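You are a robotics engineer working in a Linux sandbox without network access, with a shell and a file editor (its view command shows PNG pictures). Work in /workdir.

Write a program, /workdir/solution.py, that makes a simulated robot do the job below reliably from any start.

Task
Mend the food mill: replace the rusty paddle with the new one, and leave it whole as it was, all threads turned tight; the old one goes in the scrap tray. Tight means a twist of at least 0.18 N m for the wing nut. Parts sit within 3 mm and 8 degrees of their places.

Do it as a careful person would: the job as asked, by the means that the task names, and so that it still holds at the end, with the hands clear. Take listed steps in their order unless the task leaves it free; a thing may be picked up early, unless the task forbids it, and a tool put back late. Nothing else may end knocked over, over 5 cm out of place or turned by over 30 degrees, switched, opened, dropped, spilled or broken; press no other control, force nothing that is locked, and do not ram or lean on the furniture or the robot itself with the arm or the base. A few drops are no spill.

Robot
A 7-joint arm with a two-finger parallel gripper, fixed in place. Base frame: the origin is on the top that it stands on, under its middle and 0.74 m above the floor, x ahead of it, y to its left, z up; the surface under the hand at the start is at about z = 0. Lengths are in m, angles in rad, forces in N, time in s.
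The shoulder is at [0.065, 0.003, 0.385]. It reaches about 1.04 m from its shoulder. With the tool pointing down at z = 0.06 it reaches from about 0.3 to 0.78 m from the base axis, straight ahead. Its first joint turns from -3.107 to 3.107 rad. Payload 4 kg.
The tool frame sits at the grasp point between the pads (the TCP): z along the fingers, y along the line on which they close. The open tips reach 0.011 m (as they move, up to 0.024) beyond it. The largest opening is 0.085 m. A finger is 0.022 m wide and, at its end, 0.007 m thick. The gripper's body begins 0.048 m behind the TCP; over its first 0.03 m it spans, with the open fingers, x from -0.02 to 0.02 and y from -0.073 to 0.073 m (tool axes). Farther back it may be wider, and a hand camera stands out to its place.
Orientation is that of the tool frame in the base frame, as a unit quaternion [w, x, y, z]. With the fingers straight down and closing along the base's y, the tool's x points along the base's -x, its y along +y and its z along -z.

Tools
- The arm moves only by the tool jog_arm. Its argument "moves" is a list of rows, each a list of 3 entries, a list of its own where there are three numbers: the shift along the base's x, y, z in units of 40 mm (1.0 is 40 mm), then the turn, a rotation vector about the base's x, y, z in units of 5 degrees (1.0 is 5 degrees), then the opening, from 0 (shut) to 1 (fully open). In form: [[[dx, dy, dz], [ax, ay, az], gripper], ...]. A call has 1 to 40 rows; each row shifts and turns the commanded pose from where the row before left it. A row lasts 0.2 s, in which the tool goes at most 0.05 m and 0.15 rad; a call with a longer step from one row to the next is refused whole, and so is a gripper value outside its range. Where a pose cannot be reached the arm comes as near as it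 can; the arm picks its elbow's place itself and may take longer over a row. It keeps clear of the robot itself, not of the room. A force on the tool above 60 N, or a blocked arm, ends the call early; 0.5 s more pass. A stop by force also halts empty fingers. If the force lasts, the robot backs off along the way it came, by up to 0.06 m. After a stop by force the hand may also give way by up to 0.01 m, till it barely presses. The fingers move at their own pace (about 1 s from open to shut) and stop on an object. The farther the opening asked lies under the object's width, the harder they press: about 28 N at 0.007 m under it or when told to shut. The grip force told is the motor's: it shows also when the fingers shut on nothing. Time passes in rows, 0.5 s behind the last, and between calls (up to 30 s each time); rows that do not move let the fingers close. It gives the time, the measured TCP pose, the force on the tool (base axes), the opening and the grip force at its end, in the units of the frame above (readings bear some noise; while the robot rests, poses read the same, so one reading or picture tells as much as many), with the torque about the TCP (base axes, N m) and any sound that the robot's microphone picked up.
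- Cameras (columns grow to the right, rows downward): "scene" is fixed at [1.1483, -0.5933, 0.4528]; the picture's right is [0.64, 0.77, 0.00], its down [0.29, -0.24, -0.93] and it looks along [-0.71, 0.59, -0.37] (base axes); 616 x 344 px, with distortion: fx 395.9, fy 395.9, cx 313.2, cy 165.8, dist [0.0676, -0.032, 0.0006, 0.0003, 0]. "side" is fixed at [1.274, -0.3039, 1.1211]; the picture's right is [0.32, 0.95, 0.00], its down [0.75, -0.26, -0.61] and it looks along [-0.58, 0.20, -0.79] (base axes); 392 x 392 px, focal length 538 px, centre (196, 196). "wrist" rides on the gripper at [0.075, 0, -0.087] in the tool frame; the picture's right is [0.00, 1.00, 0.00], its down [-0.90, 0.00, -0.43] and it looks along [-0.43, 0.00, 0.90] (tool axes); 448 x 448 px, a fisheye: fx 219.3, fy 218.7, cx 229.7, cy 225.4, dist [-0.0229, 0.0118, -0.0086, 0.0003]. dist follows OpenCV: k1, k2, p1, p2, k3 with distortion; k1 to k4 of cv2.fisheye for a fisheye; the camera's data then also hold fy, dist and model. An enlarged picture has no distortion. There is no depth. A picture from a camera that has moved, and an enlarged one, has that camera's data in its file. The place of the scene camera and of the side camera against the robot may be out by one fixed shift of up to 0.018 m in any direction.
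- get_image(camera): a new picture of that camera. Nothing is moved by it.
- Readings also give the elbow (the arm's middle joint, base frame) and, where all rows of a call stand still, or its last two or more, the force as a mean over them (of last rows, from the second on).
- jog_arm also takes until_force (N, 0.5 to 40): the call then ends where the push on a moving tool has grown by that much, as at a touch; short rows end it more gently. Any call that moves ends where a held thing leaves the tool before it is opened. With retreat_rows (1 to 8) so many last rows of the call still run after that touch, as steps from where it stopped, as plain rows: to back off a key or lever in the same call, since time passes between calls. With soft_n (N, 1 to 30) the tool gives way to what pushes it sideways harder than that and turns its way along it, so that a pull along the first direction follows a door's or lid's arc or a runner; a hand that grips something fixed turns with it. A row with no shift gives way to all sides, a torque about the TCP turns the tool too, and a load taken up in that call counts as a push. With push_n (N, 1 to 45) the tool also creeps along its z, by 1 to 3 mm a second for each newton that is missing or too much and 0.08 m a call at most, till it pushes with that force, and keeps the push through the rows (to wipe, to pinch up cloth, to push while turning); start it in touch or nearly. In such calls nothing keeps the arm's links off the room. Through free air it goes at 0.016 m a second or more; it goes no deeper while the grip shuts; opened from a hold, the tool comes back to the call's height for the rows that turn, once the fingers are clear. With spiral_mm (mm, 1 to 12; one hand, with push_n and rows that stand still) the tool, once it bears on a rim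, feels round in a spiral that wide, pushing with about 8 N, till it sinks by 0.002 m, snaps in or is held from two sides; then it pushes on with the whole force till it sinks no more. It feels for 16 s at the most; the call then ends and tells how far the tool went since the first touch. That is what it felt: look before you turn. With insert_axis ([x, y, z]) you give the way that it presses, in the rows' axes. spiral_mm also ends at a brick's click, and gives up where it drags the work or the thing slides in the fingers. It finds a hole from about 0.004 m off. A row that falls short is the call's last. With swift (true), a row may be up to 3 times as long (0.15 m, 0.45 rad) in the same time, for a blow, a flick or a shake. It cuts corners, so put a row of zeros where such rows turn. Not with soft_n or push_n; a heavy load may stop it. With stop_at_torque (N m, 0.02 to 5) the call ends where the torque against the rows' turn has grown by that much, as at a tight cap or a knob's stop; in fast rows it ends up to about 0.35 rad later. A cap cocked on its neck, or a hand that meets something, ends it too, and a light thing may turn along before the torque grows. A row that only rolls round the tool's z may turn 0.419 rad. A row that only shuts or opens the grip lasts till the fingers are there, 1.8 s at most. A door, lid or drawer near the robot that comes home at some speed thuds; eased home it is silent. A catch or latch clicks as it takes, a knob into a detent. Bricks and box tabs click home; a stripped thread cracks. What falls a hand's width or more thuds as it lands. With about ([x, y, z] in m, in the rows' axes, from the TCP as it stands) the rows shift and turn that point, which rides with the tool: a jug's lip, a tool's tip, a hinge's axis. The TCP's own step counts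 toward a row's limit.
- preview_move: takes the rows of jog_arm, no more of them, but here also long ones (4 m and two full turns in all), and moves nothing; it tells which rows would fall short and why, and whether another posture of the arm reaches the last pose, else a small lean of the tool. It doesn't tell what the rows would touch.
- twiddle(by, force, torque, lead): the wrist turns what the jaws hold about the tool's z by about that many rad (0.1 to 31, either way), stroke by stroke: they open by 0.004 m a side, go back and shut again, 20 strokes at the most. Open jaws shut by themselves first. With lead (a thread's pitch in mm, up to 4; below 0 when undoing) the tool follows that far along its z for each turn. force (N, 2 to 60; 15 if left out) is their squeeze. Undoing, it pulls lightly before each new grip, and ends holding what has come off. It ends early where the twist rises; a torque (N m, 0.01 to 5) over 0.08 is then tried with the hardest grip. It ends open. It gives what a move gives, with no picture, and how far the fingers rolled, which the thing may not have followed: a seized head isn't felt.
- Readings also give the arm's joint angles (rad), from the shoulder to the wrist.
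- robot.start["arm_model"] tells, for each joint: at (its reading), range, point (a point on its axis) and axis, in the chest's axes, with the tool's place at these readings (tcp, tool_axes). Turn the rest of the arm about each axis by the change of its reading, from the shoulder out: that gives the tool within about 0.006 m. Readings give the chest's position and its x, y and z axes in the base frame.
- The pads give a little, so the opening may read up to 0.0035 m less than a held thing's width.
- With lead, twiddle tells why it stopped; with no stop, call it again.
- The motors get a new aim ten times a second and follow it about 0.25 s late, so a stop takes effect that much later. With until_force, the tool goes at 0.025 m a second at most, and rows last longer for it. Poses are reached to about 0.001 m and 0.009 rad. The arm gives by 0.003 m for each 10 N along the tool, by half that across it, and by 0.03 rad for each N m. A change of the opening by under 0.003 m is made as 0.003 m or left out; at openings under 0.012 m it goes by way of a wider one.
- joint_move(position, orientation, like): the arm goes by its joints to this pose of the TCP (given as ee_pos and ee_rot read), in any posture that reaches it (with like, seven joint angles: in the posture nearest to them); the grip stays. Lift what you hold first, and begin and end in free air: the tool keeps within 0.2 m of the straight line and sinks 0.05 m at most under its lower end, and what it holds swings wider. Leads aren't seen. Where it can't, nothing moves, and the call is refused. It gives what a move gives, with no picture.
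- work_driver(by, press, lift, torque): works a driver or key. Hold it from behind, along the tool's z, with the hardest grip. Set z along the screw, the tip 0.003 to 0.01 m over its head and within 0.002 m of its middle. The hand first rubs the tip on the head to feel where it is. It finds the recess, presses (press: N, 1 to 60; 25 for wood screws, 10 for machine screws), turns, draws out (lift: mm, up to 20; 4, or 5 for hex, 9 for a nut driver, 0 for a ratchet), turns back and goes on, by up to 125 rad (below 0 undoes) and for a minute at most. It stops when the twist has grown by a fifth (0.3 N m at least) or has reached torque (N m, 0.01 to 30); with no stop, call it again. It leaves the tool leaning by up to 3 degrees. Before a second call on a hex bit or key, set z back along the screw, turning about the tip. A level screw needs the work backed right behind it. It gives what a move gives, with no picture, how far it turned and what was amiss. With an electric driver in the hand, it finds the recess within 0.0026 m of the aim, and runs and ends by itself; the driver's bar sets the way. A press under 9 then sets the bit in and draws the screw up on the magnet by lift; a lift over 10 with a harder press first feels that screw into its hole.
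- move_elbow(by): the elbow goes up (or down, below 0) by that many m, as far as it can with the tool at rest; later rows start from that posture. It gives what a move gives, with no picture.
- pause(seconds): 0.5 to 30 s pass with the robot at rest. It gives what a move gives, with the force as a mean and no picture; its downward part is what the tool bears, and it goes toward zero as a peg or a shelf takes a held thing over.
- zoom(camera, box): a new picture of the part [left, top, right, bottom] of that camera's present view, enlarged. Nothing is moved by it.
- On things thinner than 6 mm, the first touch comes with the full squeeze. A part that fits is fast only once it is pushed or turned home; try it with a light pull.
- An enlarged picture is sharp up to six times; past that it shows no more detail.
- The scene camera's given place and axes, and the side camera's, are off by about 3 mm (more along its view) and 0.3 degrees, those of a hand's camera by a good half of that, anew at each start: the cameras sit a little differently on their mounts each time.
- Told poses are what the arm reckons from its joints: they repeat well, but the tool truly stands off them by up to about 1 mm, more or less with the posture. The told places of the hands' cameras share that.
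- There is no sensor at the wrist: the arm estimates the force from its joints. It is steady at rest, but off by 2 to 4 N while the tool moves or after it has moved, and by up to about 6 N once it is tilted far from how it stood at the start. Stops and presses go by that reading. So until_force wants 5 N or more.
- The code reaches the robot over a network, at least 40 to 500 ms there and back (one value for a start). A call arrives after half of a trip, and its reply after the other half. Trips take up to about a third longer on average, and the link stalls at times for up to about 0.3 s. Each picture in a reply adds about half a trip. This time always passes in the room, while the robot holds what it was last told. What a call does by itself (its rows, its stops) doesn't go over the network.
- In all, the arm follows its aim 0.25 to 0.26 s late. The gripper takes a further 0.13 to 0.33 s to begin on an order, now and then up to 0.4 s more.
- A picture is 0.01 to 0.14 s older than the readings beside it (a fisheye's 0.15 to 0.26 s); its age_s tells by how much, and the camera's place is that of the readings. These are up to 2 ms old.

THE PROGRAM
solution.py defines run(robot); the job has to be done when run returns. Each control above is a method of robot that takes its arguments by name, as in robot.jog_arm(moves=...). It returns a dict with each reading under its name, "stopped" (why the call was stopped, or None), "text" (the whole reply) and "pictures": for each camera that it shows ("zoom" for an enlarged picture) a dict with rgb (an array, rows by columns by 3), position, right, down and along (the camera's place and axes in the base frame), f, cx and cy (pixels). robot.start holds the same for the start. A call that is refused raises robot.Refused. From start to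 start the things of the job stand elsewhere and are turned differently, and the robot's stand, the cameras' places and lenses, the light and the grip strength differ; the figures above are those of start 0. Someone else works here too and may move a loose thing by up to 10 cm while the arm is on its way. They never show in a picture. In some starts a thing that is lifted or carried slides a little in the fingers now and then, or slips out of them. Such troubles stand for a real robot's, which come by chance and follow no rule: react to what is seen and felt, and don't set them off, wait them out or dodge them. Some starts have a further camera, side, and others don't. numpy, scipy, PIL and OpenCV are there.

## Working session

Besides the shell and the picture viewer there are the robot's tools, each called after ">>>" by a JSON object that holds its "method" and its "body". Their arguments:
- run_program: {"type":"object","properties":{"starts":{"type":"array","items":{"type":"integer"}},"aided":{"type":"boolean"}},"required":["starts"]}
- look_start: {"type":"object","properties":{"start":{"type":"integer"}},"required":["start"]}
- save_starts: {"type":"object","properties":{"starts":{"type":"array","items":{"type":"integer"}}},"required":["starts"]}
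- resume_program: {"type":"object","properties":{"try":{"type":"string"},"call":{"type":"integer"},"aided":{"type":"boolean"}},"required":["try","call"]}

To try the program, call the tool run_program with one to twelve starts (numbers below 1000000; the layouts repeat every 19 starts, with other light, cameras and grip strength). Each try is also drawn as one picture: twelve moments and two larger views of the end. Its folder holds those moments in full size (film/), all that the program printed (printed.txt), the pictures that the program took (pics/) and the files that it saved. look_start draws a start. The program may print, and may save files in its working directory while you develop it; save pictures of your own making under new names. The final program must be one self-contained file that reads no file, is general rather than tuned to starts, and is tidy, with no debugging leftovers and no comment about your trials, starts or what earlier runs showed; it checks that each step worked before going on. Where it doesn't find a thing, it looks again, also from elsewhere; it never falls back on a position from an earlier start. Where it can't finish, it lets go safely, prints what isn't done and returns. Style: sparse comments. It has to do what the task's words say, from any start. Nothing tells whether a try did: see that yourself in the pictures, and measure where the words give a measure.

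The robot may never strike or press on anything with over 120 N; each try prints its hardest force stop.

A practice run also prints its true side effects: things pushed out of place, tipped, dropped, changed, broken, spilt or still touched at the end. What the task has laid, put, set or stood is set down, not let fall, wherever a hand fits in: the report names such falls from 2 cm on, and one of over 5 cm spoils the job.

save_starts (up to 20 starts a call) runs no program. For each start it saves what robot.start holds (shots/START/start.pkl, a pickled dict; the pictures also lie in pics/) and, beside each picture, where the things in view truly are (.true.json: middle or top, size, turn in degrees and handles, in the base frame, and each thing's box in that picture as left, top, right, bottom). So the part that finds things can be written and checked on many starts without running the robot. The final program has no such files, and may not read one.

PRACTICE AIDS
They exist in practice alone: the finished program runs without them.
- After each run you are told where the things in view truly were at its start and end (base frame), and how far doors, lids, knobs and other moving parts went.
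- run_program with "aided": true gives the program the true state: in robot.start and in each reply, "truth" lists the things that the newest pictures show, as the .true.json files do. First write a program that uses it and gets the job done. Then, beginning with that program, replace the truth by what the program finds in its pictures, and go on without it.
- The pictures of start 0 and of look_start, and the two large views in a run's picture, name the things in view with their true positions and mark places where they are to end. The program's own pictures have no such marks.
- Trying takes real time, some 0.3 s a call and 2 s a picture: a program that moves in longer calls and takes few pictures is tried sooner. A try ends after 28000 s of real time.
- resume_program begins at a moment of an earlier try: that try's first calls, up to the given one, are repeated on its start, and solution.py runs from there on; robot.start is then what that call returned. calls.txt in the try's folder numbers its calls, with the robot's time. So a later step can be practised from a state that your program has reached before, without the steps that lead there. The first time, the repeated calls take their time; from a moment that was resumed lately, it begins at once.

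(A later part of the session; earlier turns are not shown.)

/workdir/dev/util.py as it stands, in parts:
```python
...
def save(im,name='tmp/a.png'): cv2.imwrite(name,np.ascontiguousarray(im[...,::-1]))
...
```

>>> {"method": "run_program", "body": {"starts": [63,64,65,66,68,69,70,71,72,73,74,75]}}

```text
start 63: the program ran to its end; ended at 1065 s after 570 calls; force stops 0; side effects: none; picture: runs/031_start63/film.png
truly, at the start (base frame, m): new paddle middle [0.638, 0.012, 0.042], turned -129.0 degrees; red bridge middle [0.643, -0.205, 0.103], turned 135.0 degrees; mill crank middle [0.651, -0.176, 0.135], turned 75.0 degrees; wing nut middle [0.713, -0.274, 0.118], turned 135.0 degrees; wing nut middle [0.574, -0.136, 0.118], turned 135.0 degrees; rusty paddle middle [0.643, -0.205, 0.086], turned 75.0 degrees; scrap top [0.782, -0.332, 0.004], turned 149.0 degrees; leaflet middle [0.467, -0.547, 0.133], turned 132.0 degrees
truly, at the end (base frame, m): new paddle middle [0.644, -0.205, 0.086], turned 75.0 degrees; red bridge middle [0.644, -0.206, 0.103], turned 135.0 degrees; mill crank middle [0.652, -0.177, 0.135], turned 75.0 degrees; wing nut middle [0.713, -0.274, 0.118], turned -109.0 degrees; wing nut middle [0.574, -0.136, 0.118], turned -71.0 degrees; rusty paddle middle [0.779, -0.332, 0.046], turned 61.0 degrees; scrap top [0.782, -0.332, 0.004], turned 149.0 degrees; scrap tray middle [0.782, -0.332, 0.011], turned 149.0 degrees; leaflet middle [0.467, -0.547, 0.133], turned 132.0 degrees
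The mill is mended.

start 64: the program ran to its end; ended at 1180 s after 627 calls; force stops 0; side effects: none; picture: runs/031_start64/film.png
truly, at the start (base frame, m): new paddle middle [0.548, 0.09, 0.042], turned 6.0 degrees; red bridge middle [0.573, -0.205, 0.103], turned 135.0 degrees; mill crank middle [0.58, -0.176, 0.135], turned 75.0 degrees; wing nut middle [0.642, -0.274, 0.118], turned 135.0 degrees; wing nut middle [0.503, -0.136, 0.118], turned 135.0 degrees; rusty paddle middle [0.573, -0.205, 0.086], turned 75.0 degrees; scrap top [0.757, -0.389, 0.004], turned 135.0 degrees
truly, at the end (base frame, m): new paddle middle [0.573, -0.205, 0.086], turned 75.0 degrees; red bridge middle [0.572, -0.205, 0.103], turned 135.0 degrees; mill crank middle [0.58, -0.176, 0.135], turned 75.0 degrees; wing nut middle [0.642, -0.274, 0.118], turned -102.0 degrees; wing nut middle [0.503, -0.136, 0.118], turned -81.0 degrees; rusty paddle middle [0.756, -0.39, 0.046], turned 60.0 degrees; scrap top [0.757, -0.389, 0.004], turned 135.0 degrees; scrap tray middle [0.757, -0.389, 0.011], turned 135.0 degrees; leaflet middle [0.391, -0.443, 0.133], turned 153.0 degrees
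The crank slipped out of the fingers.
The mill is mended.

start 65: the program ran to its end; ended at 1001 s after 575 calls; force stops 0; side effects: none; picture: runs/031_start65/film.png
truly, at the start (base frame, m): new paddle middle [0.542, -0.02, 0.042], turned 68.0 degrees; red bridge middle [0.502, -0.205, 0.103], turned 135.0 degrees; mill crank middle [0.51, -0.176, 0.135], turned 75.0 degrees; wing nut middle [0.571, -0.274, 0.118], turned 135.0 degrees; wing nut middle [0.433, -0.136, 0.118], turned 135.0 degrees; rusty paddle middle [0.502, -0.205, 0.086], turned 75.0 degrees; scrap top [0.686, -0.389, 0.004], turned 135.0 degrees; leaflet middle [0.287, -0.378, 0.133], turned 153.0 degrees
truly, at the end (base frame, m): new paddle middle [0.502, -0.205, 0.086], turned 74.0 degrees; red bridge middle [0.502, -0.205, 0.103], turned 135.0 degrees; mill crank middle [0.51, -0.176, 0.135], turned 74.0 degrees; wing nut middle [0.571, -0.274, 0.118], turned -70.0 degrees; wing nut middle [0.433, -0.136, 0.118], turned -76.0 degrees; rusty paddle middle [0.685, -0.387, 0.046], turned 74.0 degrees; scrap top [0.686, -0.389, 0.004], turned 135.0 degrees; scrap tray middle [0.686, -0.389, 0.011], turned 135.0 degrees; leaflet middle [0.287, -0.378, 0.133], turned 153.0 degrees
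The mill is mended.

start 66: the program ran to its end; ended at 1244 s after 650 calls; force stops 0; side effects: none; picture: runs/031_start66/film.png
truly, at the start (base frame, m): new paddle middle [0.455, 0.083, 0.042], turned -153.0 degrees; red bridge middle [0.537, -0.099, 0.103], turned 135.0 degrees; mill crank middle [0.545, -0.07, 0.135], turned 75.0 degrees; wing nut middle [0.607, -0.168, 0.118], turned 135.0 degrees; wing nut middle [0.468, -0.03, 0.118], turned 135.0 degrees; rusty paddle middle [0.537, -0.099, 0.086], turned 75.0 degrees; scrap top [0.721, -0.283, 0.004], turned 135.0 degrees; leaflet middle [0.4, -0.404, 0.133], turned 145.0 degrees; scrap tray middle [0.721, -0.283, 0.011], turned 135.0 degrees
truly, at the end (base frame, m): new paddle middle [0.538, -0.098, 0.086], turned 75.0 degrees; red bridge middle [0.537, -0.098, 0.103], turned 135.0 degrees; mill crank middle [0.545, -0.07, 0.135], turned 75.0 degrees; wing nut middle [0.607, -0.168, 0.118], turned -95.0 degrees; wing nut middle [0.468, -0.03, 0.118], turned -37.0 degrees; rusty paddle middle [0.718, -0.281, 0.046], turned 60.0 degrees; scrap top [0.721, -0.283, 0.004], turned 135.0 degrees; scrap tray middle [0.721, -0.283, 0.011], turned 135.0 degrees; leaflet middle [0.4, -0.404, 0.133], turned 145.0 degrees
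The crank slipped out of the fingers.
The first wing nut slipped out of the fingers.
The mill is mended.

start 68: the program ran to its end; ended at 1122 s after 563 calls; force stops 0; side effects: none; picture: runs/031_start68/film.png
truly, at the start (base frame, m): new paddle middle [0.248, -0.282, 0.042], turned 180.0 degrees; red bridge middle [0.21, -0.45, 0.103], turned 90.0 degrees; mill crank middle [0.236, -0.435, 0.135], turned 30.0 degrees; wing nut middle [0.21, -0.548, 0.118], turned 90.0 degrees; wing nut middle [0.21, -0.352, 0.118], turned 90.0 degrees; rusty paddle middle [0.21, -0.45, 0.086], turned 30.0 degrees; scrap top [0.238, -0.619, 0.004], turned 128.0 degrees; leaflet middle [-0.061, -0.448, 0.133], turned 92.0 degrees
truly, at the end (base frame, m): new paddle middle [0.211, -0.45, 0.086], turned 30.0 degrees; red bridge middle [0.21, -0.45, 0.103], turned 90.0 degrees; mill crank middle [0.236, -0.435, 0.135], turned 30.0 degrees; wing nut middle [0.21, -0.548, 0.118], turned -143.0 degrees; wing nut middle [0.21, -0.352, 0.118], turned -159.0 degrees; rusty paddle middle [0.239, -0.626, 0.046], turned 30.0 degrees; scrap top [0.238, -0.619, 0.004], turned 128.0 degrees; scrap tray middle [0.238, -0.619, 0.011], turned 128.0 degrees; leaflet middle [-0.061, -0.448, 0.133], turned 92.0 degrees
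The mill is mended.

start 69: the program ran to its end; ended at 1177 s after 577 calls; force stops 0; side effects: none; picture: runs/031_start69/film.png
truly, at the start (base frame, m): new paddle middle [0.284, 0.264, 0.042], turned 103.0 degrees; red bridge middle [0.6, 0.26, 0.103], turned 180.0 degrees; mill crank middle [0.585, 0.285, 0.135], turned 120.0 degrees; wing nut middle [0.698, 0.26, 0.118], turned 180.0 degrees; wing nut middle [0.502, 0.26, 0.118], turned 180.0 degrees; rusty paddle middle [0.6, 0.26, 0.086], turned 120.0 degrees; scrap top [0.78, 0.214, 0.004], turned -133.0 degrees; leaflet middle [0.643, -0.044, 0.133], turned 172.0 degrees
truly, at the end (base frame, m): new paddle middle [0.6, 0.259, 0.086], turned 121.0 degrees; red bridge middle [0.601, 0.26, 0.103], turned 180.0 degrees; mill crank middle [0.586, 0.285, 0.135], turned 121.0 degrees; wing nut middle [0.698, 0.26, 0.118], turned -67.0 degrees; wing nut middle [0.502, 0.26, 0.118], turned -50.0 degrees; rusty paddle middle [0.78, 0.213, 0.046], turned 103.0 degrees; scrap top [0.78, 0.214, 0.004], turned -133.0 degrees; scrap tray middle [0.78, 0.214, 0.011], turned -133.0 degrees; leaflet middle [0.643, -0.044, 0.133], turned 172.0 degrees
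The mill is mended.

start 70: the program ran to its end; ended at 1283 s after 593 calls; force stops 0; side effects: none; picture: runs/031_start70/film.png
truly, at the start (base frame, m): new paddle middle [0.038, 0.823, 0.042], turned 167.0 degrees; red bridge middle [0.16, 0.6, 0.103], turned 90.0 degrees; mill crank middle [0.186, 0.615, 0.135], turned 30.0 degrees; wing nut middle [0.16, 0.502, 0.118], turned 90.0 degrees; wing nut middle [0.16, 0.698, 0.118], turned 90.0 degrees; rusty paddle middle [0.16, 0.6, 0.086], turned 30.0 degrees; scrap top [0.195, 0.41, 0.004], turned -133.0 degrees; scrap tray middle [0.195, 0.41, 0.011], turned -133.0 degrees
truly, at the end (base frame, m): new paddle middle [0.16, 0.6, 0.086], turned 29.0 degrees; red bridge middle [0.16, 0.6, 0.103], turned 90.0 degrees; mill crank middle [0.186, 0.614, 0.135], turned 29.0 degrees; wing nut middle [0.16, 0.502, 0.118], turned -178.0 degrees; wing nut middle [0.16, 0.698, 0.118], turned -159.0 degrees; rusty paddle middle [0.189, 0.41, 0.046], turned 30.0 degrees; scrap top [0.195, 0.41, 0.004], turned -133.0 degrees; scrap tray middle [0.195, 0.41, 0.011], turned -133.0 degrees; leaflet middle [-0.128, 0.49, 0.133], turned 101.0 degrees
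The mill is mended.

start 71: the program ran to its end; ended at 1148 s after 596 calls; force stops 0; side effects: none; picture: runs/031_start71/film.png
truly, at the start (base frame, m): new paddle middle [0.403, 0.159, 0.042], turned -35.0 degrees; red bridge middle [0.537, -0.099, 0.103], turned 135.0 degrees; mill crank middle [0.545, -0.07, 0.135], turned 75.0 degrees; wing nut middle [0.607, -0.168, 0.118], turned 135.0 degrees; wing nut middle [0.468, -0.03, 0.118], turned 135.0 degrees; rusty paddle middle [0.537, -0.099, 0.086], turned 75.0 degrees; scrap top [0.636, -0.194, 0.004], turned -180.0 degrees; leaflet middle [0.375, -0.4, 0.133], turned 131.0 degrees; scrap tray middle [0.636, -0.194, 0.011], turned -180.0 degrees
truly, at the end (base frame, m): new paddle middle [0.538, -0.099, 0.086], turned 75.0 degrees; red bridge middle [0.537, -0.099, 0.103], turned 135.0 degrees; mill crank middle [0.545, -0.07, 0.135], turned 75.0 degrees; wing nut middle [0.607, -0.168, 0.118], turned -51.0 degrees; wing nut middle [0.468, -0.03, 0.118], turned -42.0 degrees; rusty paddle middle [0.654, -0.218, 0.046], turned 75.0 degrees; scrap top [0.636, -0.194, 0.004], turned -180.0 degrees; scrap tray middle [0.636, -0.194, 0.011], turned -180.0 degrees; leaflet middle [0.375, -0.4, 0.133], turned 131.0 degrees
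The new paddle slipped out of the fingers.
The mill is mended.

start 72: the program ran to its end; ended at 1004 s after 564 calls; force stops 0; side effects: none; picture: runs/031_start72/film.png
truly, at the start (base frame, m): new paddle middle [0.476, 0.134, 0.042], turned 127.0 degrees; red bridge middle [0.537, -0.099, 0.103], turned 135.0 degrees; mill crank middle [0.545, -0.07, 0.135], turned 75.0 degrees; wing nut middle [0.607, -0.168, 0.118], turned 135.0 degrees; wing nut middle [0.468, -0.03, 0.118], turned 135.0 degrees; rusty paddle middle [0.537, -0.099, 0.086], turned 75.0 degrees; scrap top [0.682, -0.217, 0.004], turned -58.0 degrees; leaflet middle [0.358, -0.23, 0.133], turned 137.0 degrees
truly, at the end (base frame, m): new paddle middle [0.537, -0.099, 0.086], turned 75.0 degrees; red bridge middle [0.537, -0.099, 0.103], turned 135.0 degrees; mill crank middle [0.545, -0.07, 0.135], turned 75.0 degrees; wing nut middle [0.607, -0.168, 0.118], turned -71.0 degrees; wing nut middle [0.468, -0.03, 0.118], turned -69.0 degrees; rusty paddle middle [0.682, -0.215, 0.046], turned 75.0 degrees; scrap top [0.682, -0.217, 0.004], turned -58.0 degrees; scrap tray middle [0.682, -0.217, 0.011], turned -58.0 degrees; leaflet middle [0.358, -0.23, 0.133], turned 137.0 degrees
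The mill is mended.

start 73: the program ran to its end; ended at 1244 s after 581 calls; force stops 0; side effects: none; picture: runs/031_start73/film.png
truly, at the start (base frame, m): new paddle middle [0.325, 0.528, 0.042], turned -24.0 degrees; red bridge middle [0.45, 0.31, 0.103], turned 180.0 degrees; mill crank middle [0.435, 0.336, 0.135], turned 120.0 degrees; wing nut middle [0.548, 0.31, 0.118], turned 180.0 degrees; wing nut middle [0.352, 0.31, 0.118], turned 180.0 degrees; rusty paddle middle [0.45, 0.31, 0.086], turned 120.0 degrees; scrap top [0.71, 0.31, 0.004], turned 180.0 degrees; leaflet middle [0.581, -0.029, 0.133], turned -174.0 degrees
truly, at the end (base frame, m): new paddle middle [0.45, 0.31, 0.086], turned 120.0 degrees; red bridge middle [0.45, 0.309, 0.103], turned -180.0 degrees; mill crank middle [0.435, 0.336, 0.135], turned 120.0 degrees; wing nut middle [0.548, 0.31, 0.118], turned -14.0 degrees; wing nut middle [0.352, 0.31, 0.118], turned -31.0 degrees; rusty paddle middle [0.71, 0.309, 0.046], turned 106.0 degrees; scrap top [0.71, 0.31, 0.004], turned 180.0 degrees; scrap tray middle [0.71, 0.31, 0.011], turned 180.0 degrees; leaflet middle [0.581, -0.029, 0.133], turned -174.0 degrees
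The mill is mended.

start 74: the program ran to its end; ended at 1266 s after 634 calls; force stops 0; side effects: none; picture: runs/031_start74/film.png
truly, at the start (base frame, m): new paddle middle [0.416, 0.049, 0.042], turned -151.0 degrees; red bridge middle [0.537, -0.24, 0.103], turned 135.0 degrees; mill crank middle [0.545, -0.212, 0.135], turned 75.0 degrees; wing nut middle [0.607, -0.31, 0.118], turned 135.0 degrees; wing nut middle [0.468, -0.171, 0.118], turned 135.0 degrees; rusty paddle middle [0.537, -0.24, 0.086], turned 75.0 degrees; scrap top [0.721, -0.424, 0.004], turned 135.0 degrees; leaflet middle [0.402, -0.482, 0.133], turned 142.0 degrees
truly, at the end (base frame, m): new paddle middle [0.538, -0.24, 0.086], turned 75.0 degrees; red bridge middle [0.538, -0.241, 0.103], turned 135.0 degrees; mill crank middle [0.546, -0.211, 0.135], turned 75.0 degrees; wing nut middle [0.607, -0.31, 0.118], turned -72.0 degrees; wing nut middle [0.468, -0.171, 0.118], turned 94.0 degrees; rusty paddle middle [0.72, -0.424, 0.046], turned 61.0 degrees; scrap top [0.721, -0.424, 0.004], turned 135.0 degrees; scrap tray middle [0.721, -0.424, 0.011], turned 135.0 degrees; leaflet middle [0.402, -0.482, 0.133], turned 142.0 degrees
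The first wing nut slipped out of the fingers.
The first wing nut slipped out of the fingers.
The first wing nut slipped out of the fingers.
The rusty paddle slipped out of the fingers.
The mill is mended.

start 75: the program ran to its end; ended at 1079 s after 584 calls; force stops 0; side effects: none; picture: runs/031_start75/film.png
truly, at the start (base frame, m): new paddle middle [0.502, 0.641, 0.042], turned 47.0 degrees; red bridge middle [0.325, 0.523, 0.103], turned 45.0 degrees; mill crank middle [0.354, 0.516, 0.135], turned -15.0 degrees; wing nut middle [0.256, 0.454, 0.118], turned 45.0 degrees; wing nut middle [0.395, 0.592, 0.118], turned 45.0 degrees; rusty paddle middle [0.325, 0.523, 0.086], turned -15.0 degrees; scrap top [0.186, 0.406, 0.004], turned 111.0 degrees; scrap tray middle [0.186, 0.406, 0.011], turned 111.0 degrees; leaflet middle [0.119, 0.769, 0.133], turned 58.0 degrees
truly, at the end (base frame, m): new paddle middle [0.326, 0.523, 0.086], turned -15.0 degrees; red bridge middle [0.326, 0.523, 0.103], turned 45.0 degrees; mill crank middle [0.354, 0.516, 0.135], turned -15.0 degrees; wing nut middle [0.256, 0.454, 0.118], turned 137.0 degrees; wing nut middle [0.395, 0.592, 0.118], turned 156.0 degrees; rusty paddle middle [0.183, 0.409, 0.046], turned -1.0 degrees; scrap top [0.186, 0.406, 0.004], turned 111.0 degrees; scrap tray middle [0.186, 0.406, 0.011], turned 111.0 degrees
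The mill is mended.
```

```bash
cd /workdir; md5sum solution.py runs/031_start74/solution.py; sed -n '400,404p' runs/031_start74/calls.txt | cut -c1-260; grep -il "thud\|crack" runs/031_start*/calls.txt; python - <<'E'
from PIL import Image
import glob
ims=[]
for d in sorted(glob.glob('/workdir/runs/031_start*')):
    im=Image.open(d+'/film.png'); w,h=im.size
    ims.append(im.crop((0,int(h*.6),w//2,h)).resize((448,280)))
M=Image.new('RGB',(448*3,280*4))
for i,im in enumerate(ims): M.paste(im,(448*(i%3),280*(i//3)))
M.save('/workdir/tmp/a.png')
E
```

```text
74bba1fe087f98a5b078c81ff77079a0  solution.py
74bba1fe087f98a5b078c81ff77079a0  runs/031_start74/solution.py
400 778.4 s jog_arm
401 779.7 s jog_arm
402 780.0 s get_image
403 782.0 s jog_arm
404 784.8 s jog_arm
```

View /workdir/tmp/a.png

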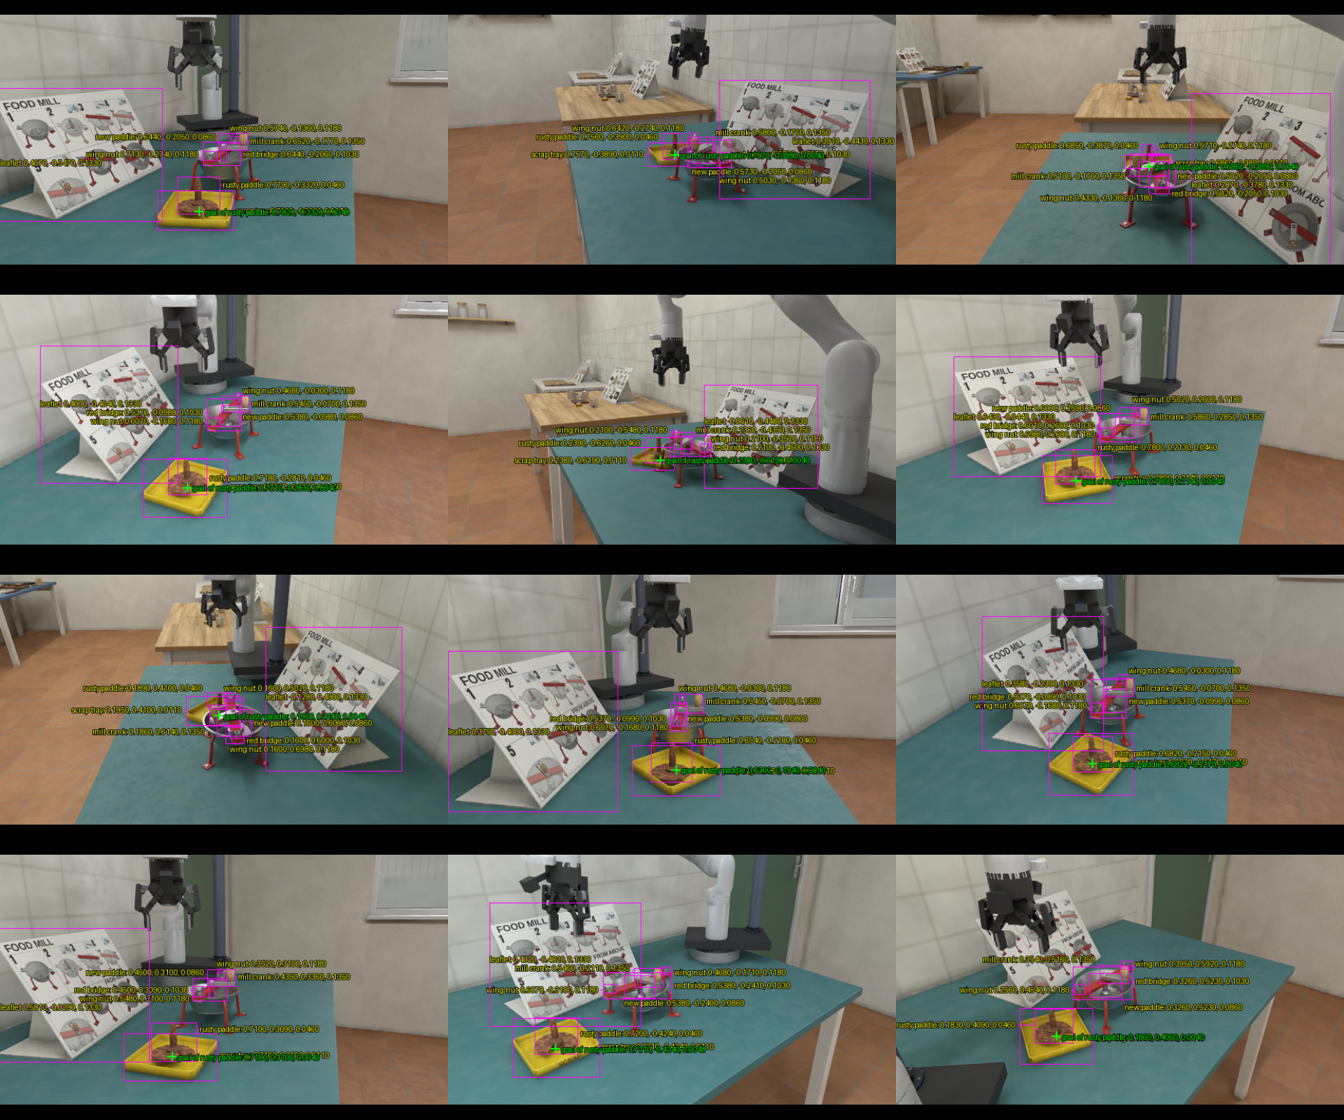

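View /workdir/runs/031_start74/film.png

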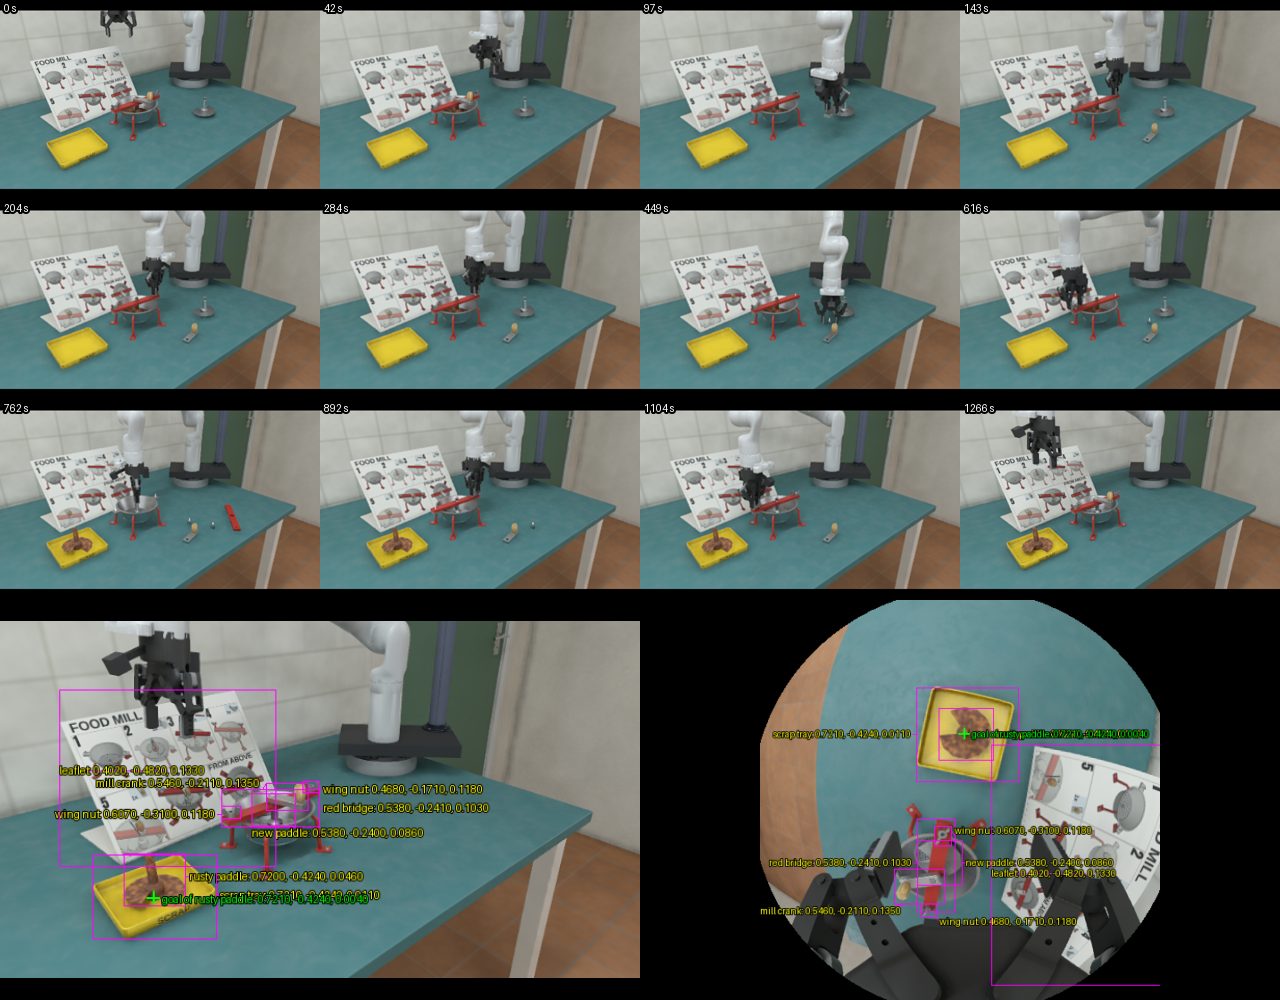

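```bash
cd /workdir && awk '$2>125 && $2<460 && $4!="jog_arm"' runs/031_start74/calls.txt | tr '\n' ';' | cut -c1-1500; echo; python - <<'E'
from PIL import Image, ImageDraw
import glob
d='/workdir/runs/031_start74'
calls=[l.split() for l in open(d+'/calls.txt') if l[0].isdigit()]
pc=[c for c in calls if c[3] in('zoom','get_image')]
fs=[f for f in sorted(glob.glob(d+'/pics/*.png'),key=lambda f:int(f.split('/')[-1].split('_')[0])) if not f.split('/')[-1].startswith('000')]
print(len(pc),len(fs))
sel=[(c,f) for c,f in zip(pc,fs) if 125<float(c[1])<460]
M=Image.new('RGB',(190*7,190*((len(sel)+6)//7)))
for i,(c,f) in enumerate(sel):
    im=Image.open(f).convert('RGB').resize((190,190)); ImageDraw.Draw(im).text((3,3),c[0]+' '+c[1]+'s',fill=(255,255,0)); M.paste(im,(190*(i%7),190*(i//7)))
M.save('/workdir/tmp/a.png')
E
```

```text
64 129.3 s zoom;70 141.2 s zoom;76 152.6 s zoom;82 164.2 s zoom;88 175.5 s zoom;94 187.1 s zoom;100 198.7 s zoom;106 210.5 s zoom;112 222.0 s zoom;120 236.0 s zoom;128 249.7 s zoom;136 263.1 s zoom;142 272.9 s zoom;144 276.2 s zoom;148 281.6 s zoom;153 288.8 s zoom;157 296.8 s get_image;159 299.7 s zoom;161 302.6 s zoom;163 305.5 s zoom;172 339.0 s get_image;174 342.4 s zoom;176 345.3 s zoom;178 348.3 s zoom;186 384.2 s move_elbow;192 400.9 s get_image;194 403.9 s zoom;196 406.8 s zoom;198 409.7 s zoom;199 415.7 s zoom;201 422.0 s zoom;207 429.2 s zoom;210 434.4 s zoom;212 440.7 s get_image;214 442.8 s zoom;219 451.7 s zoom;221 456.4 s zoom;

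144 144
```

View /workdir/tmp/a.png

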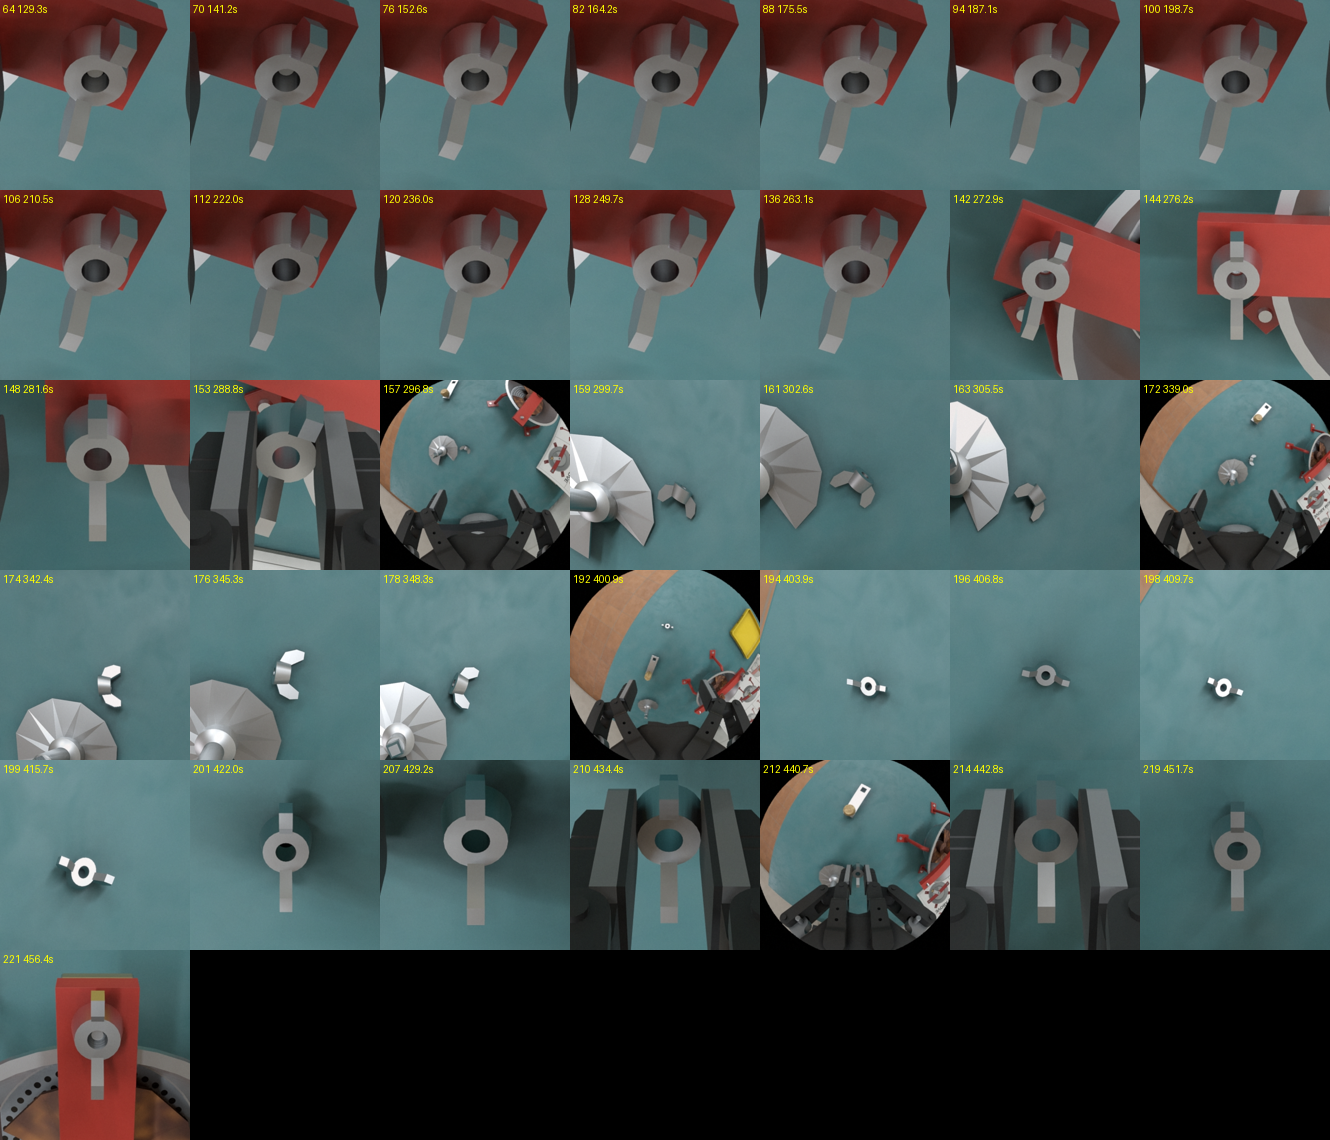

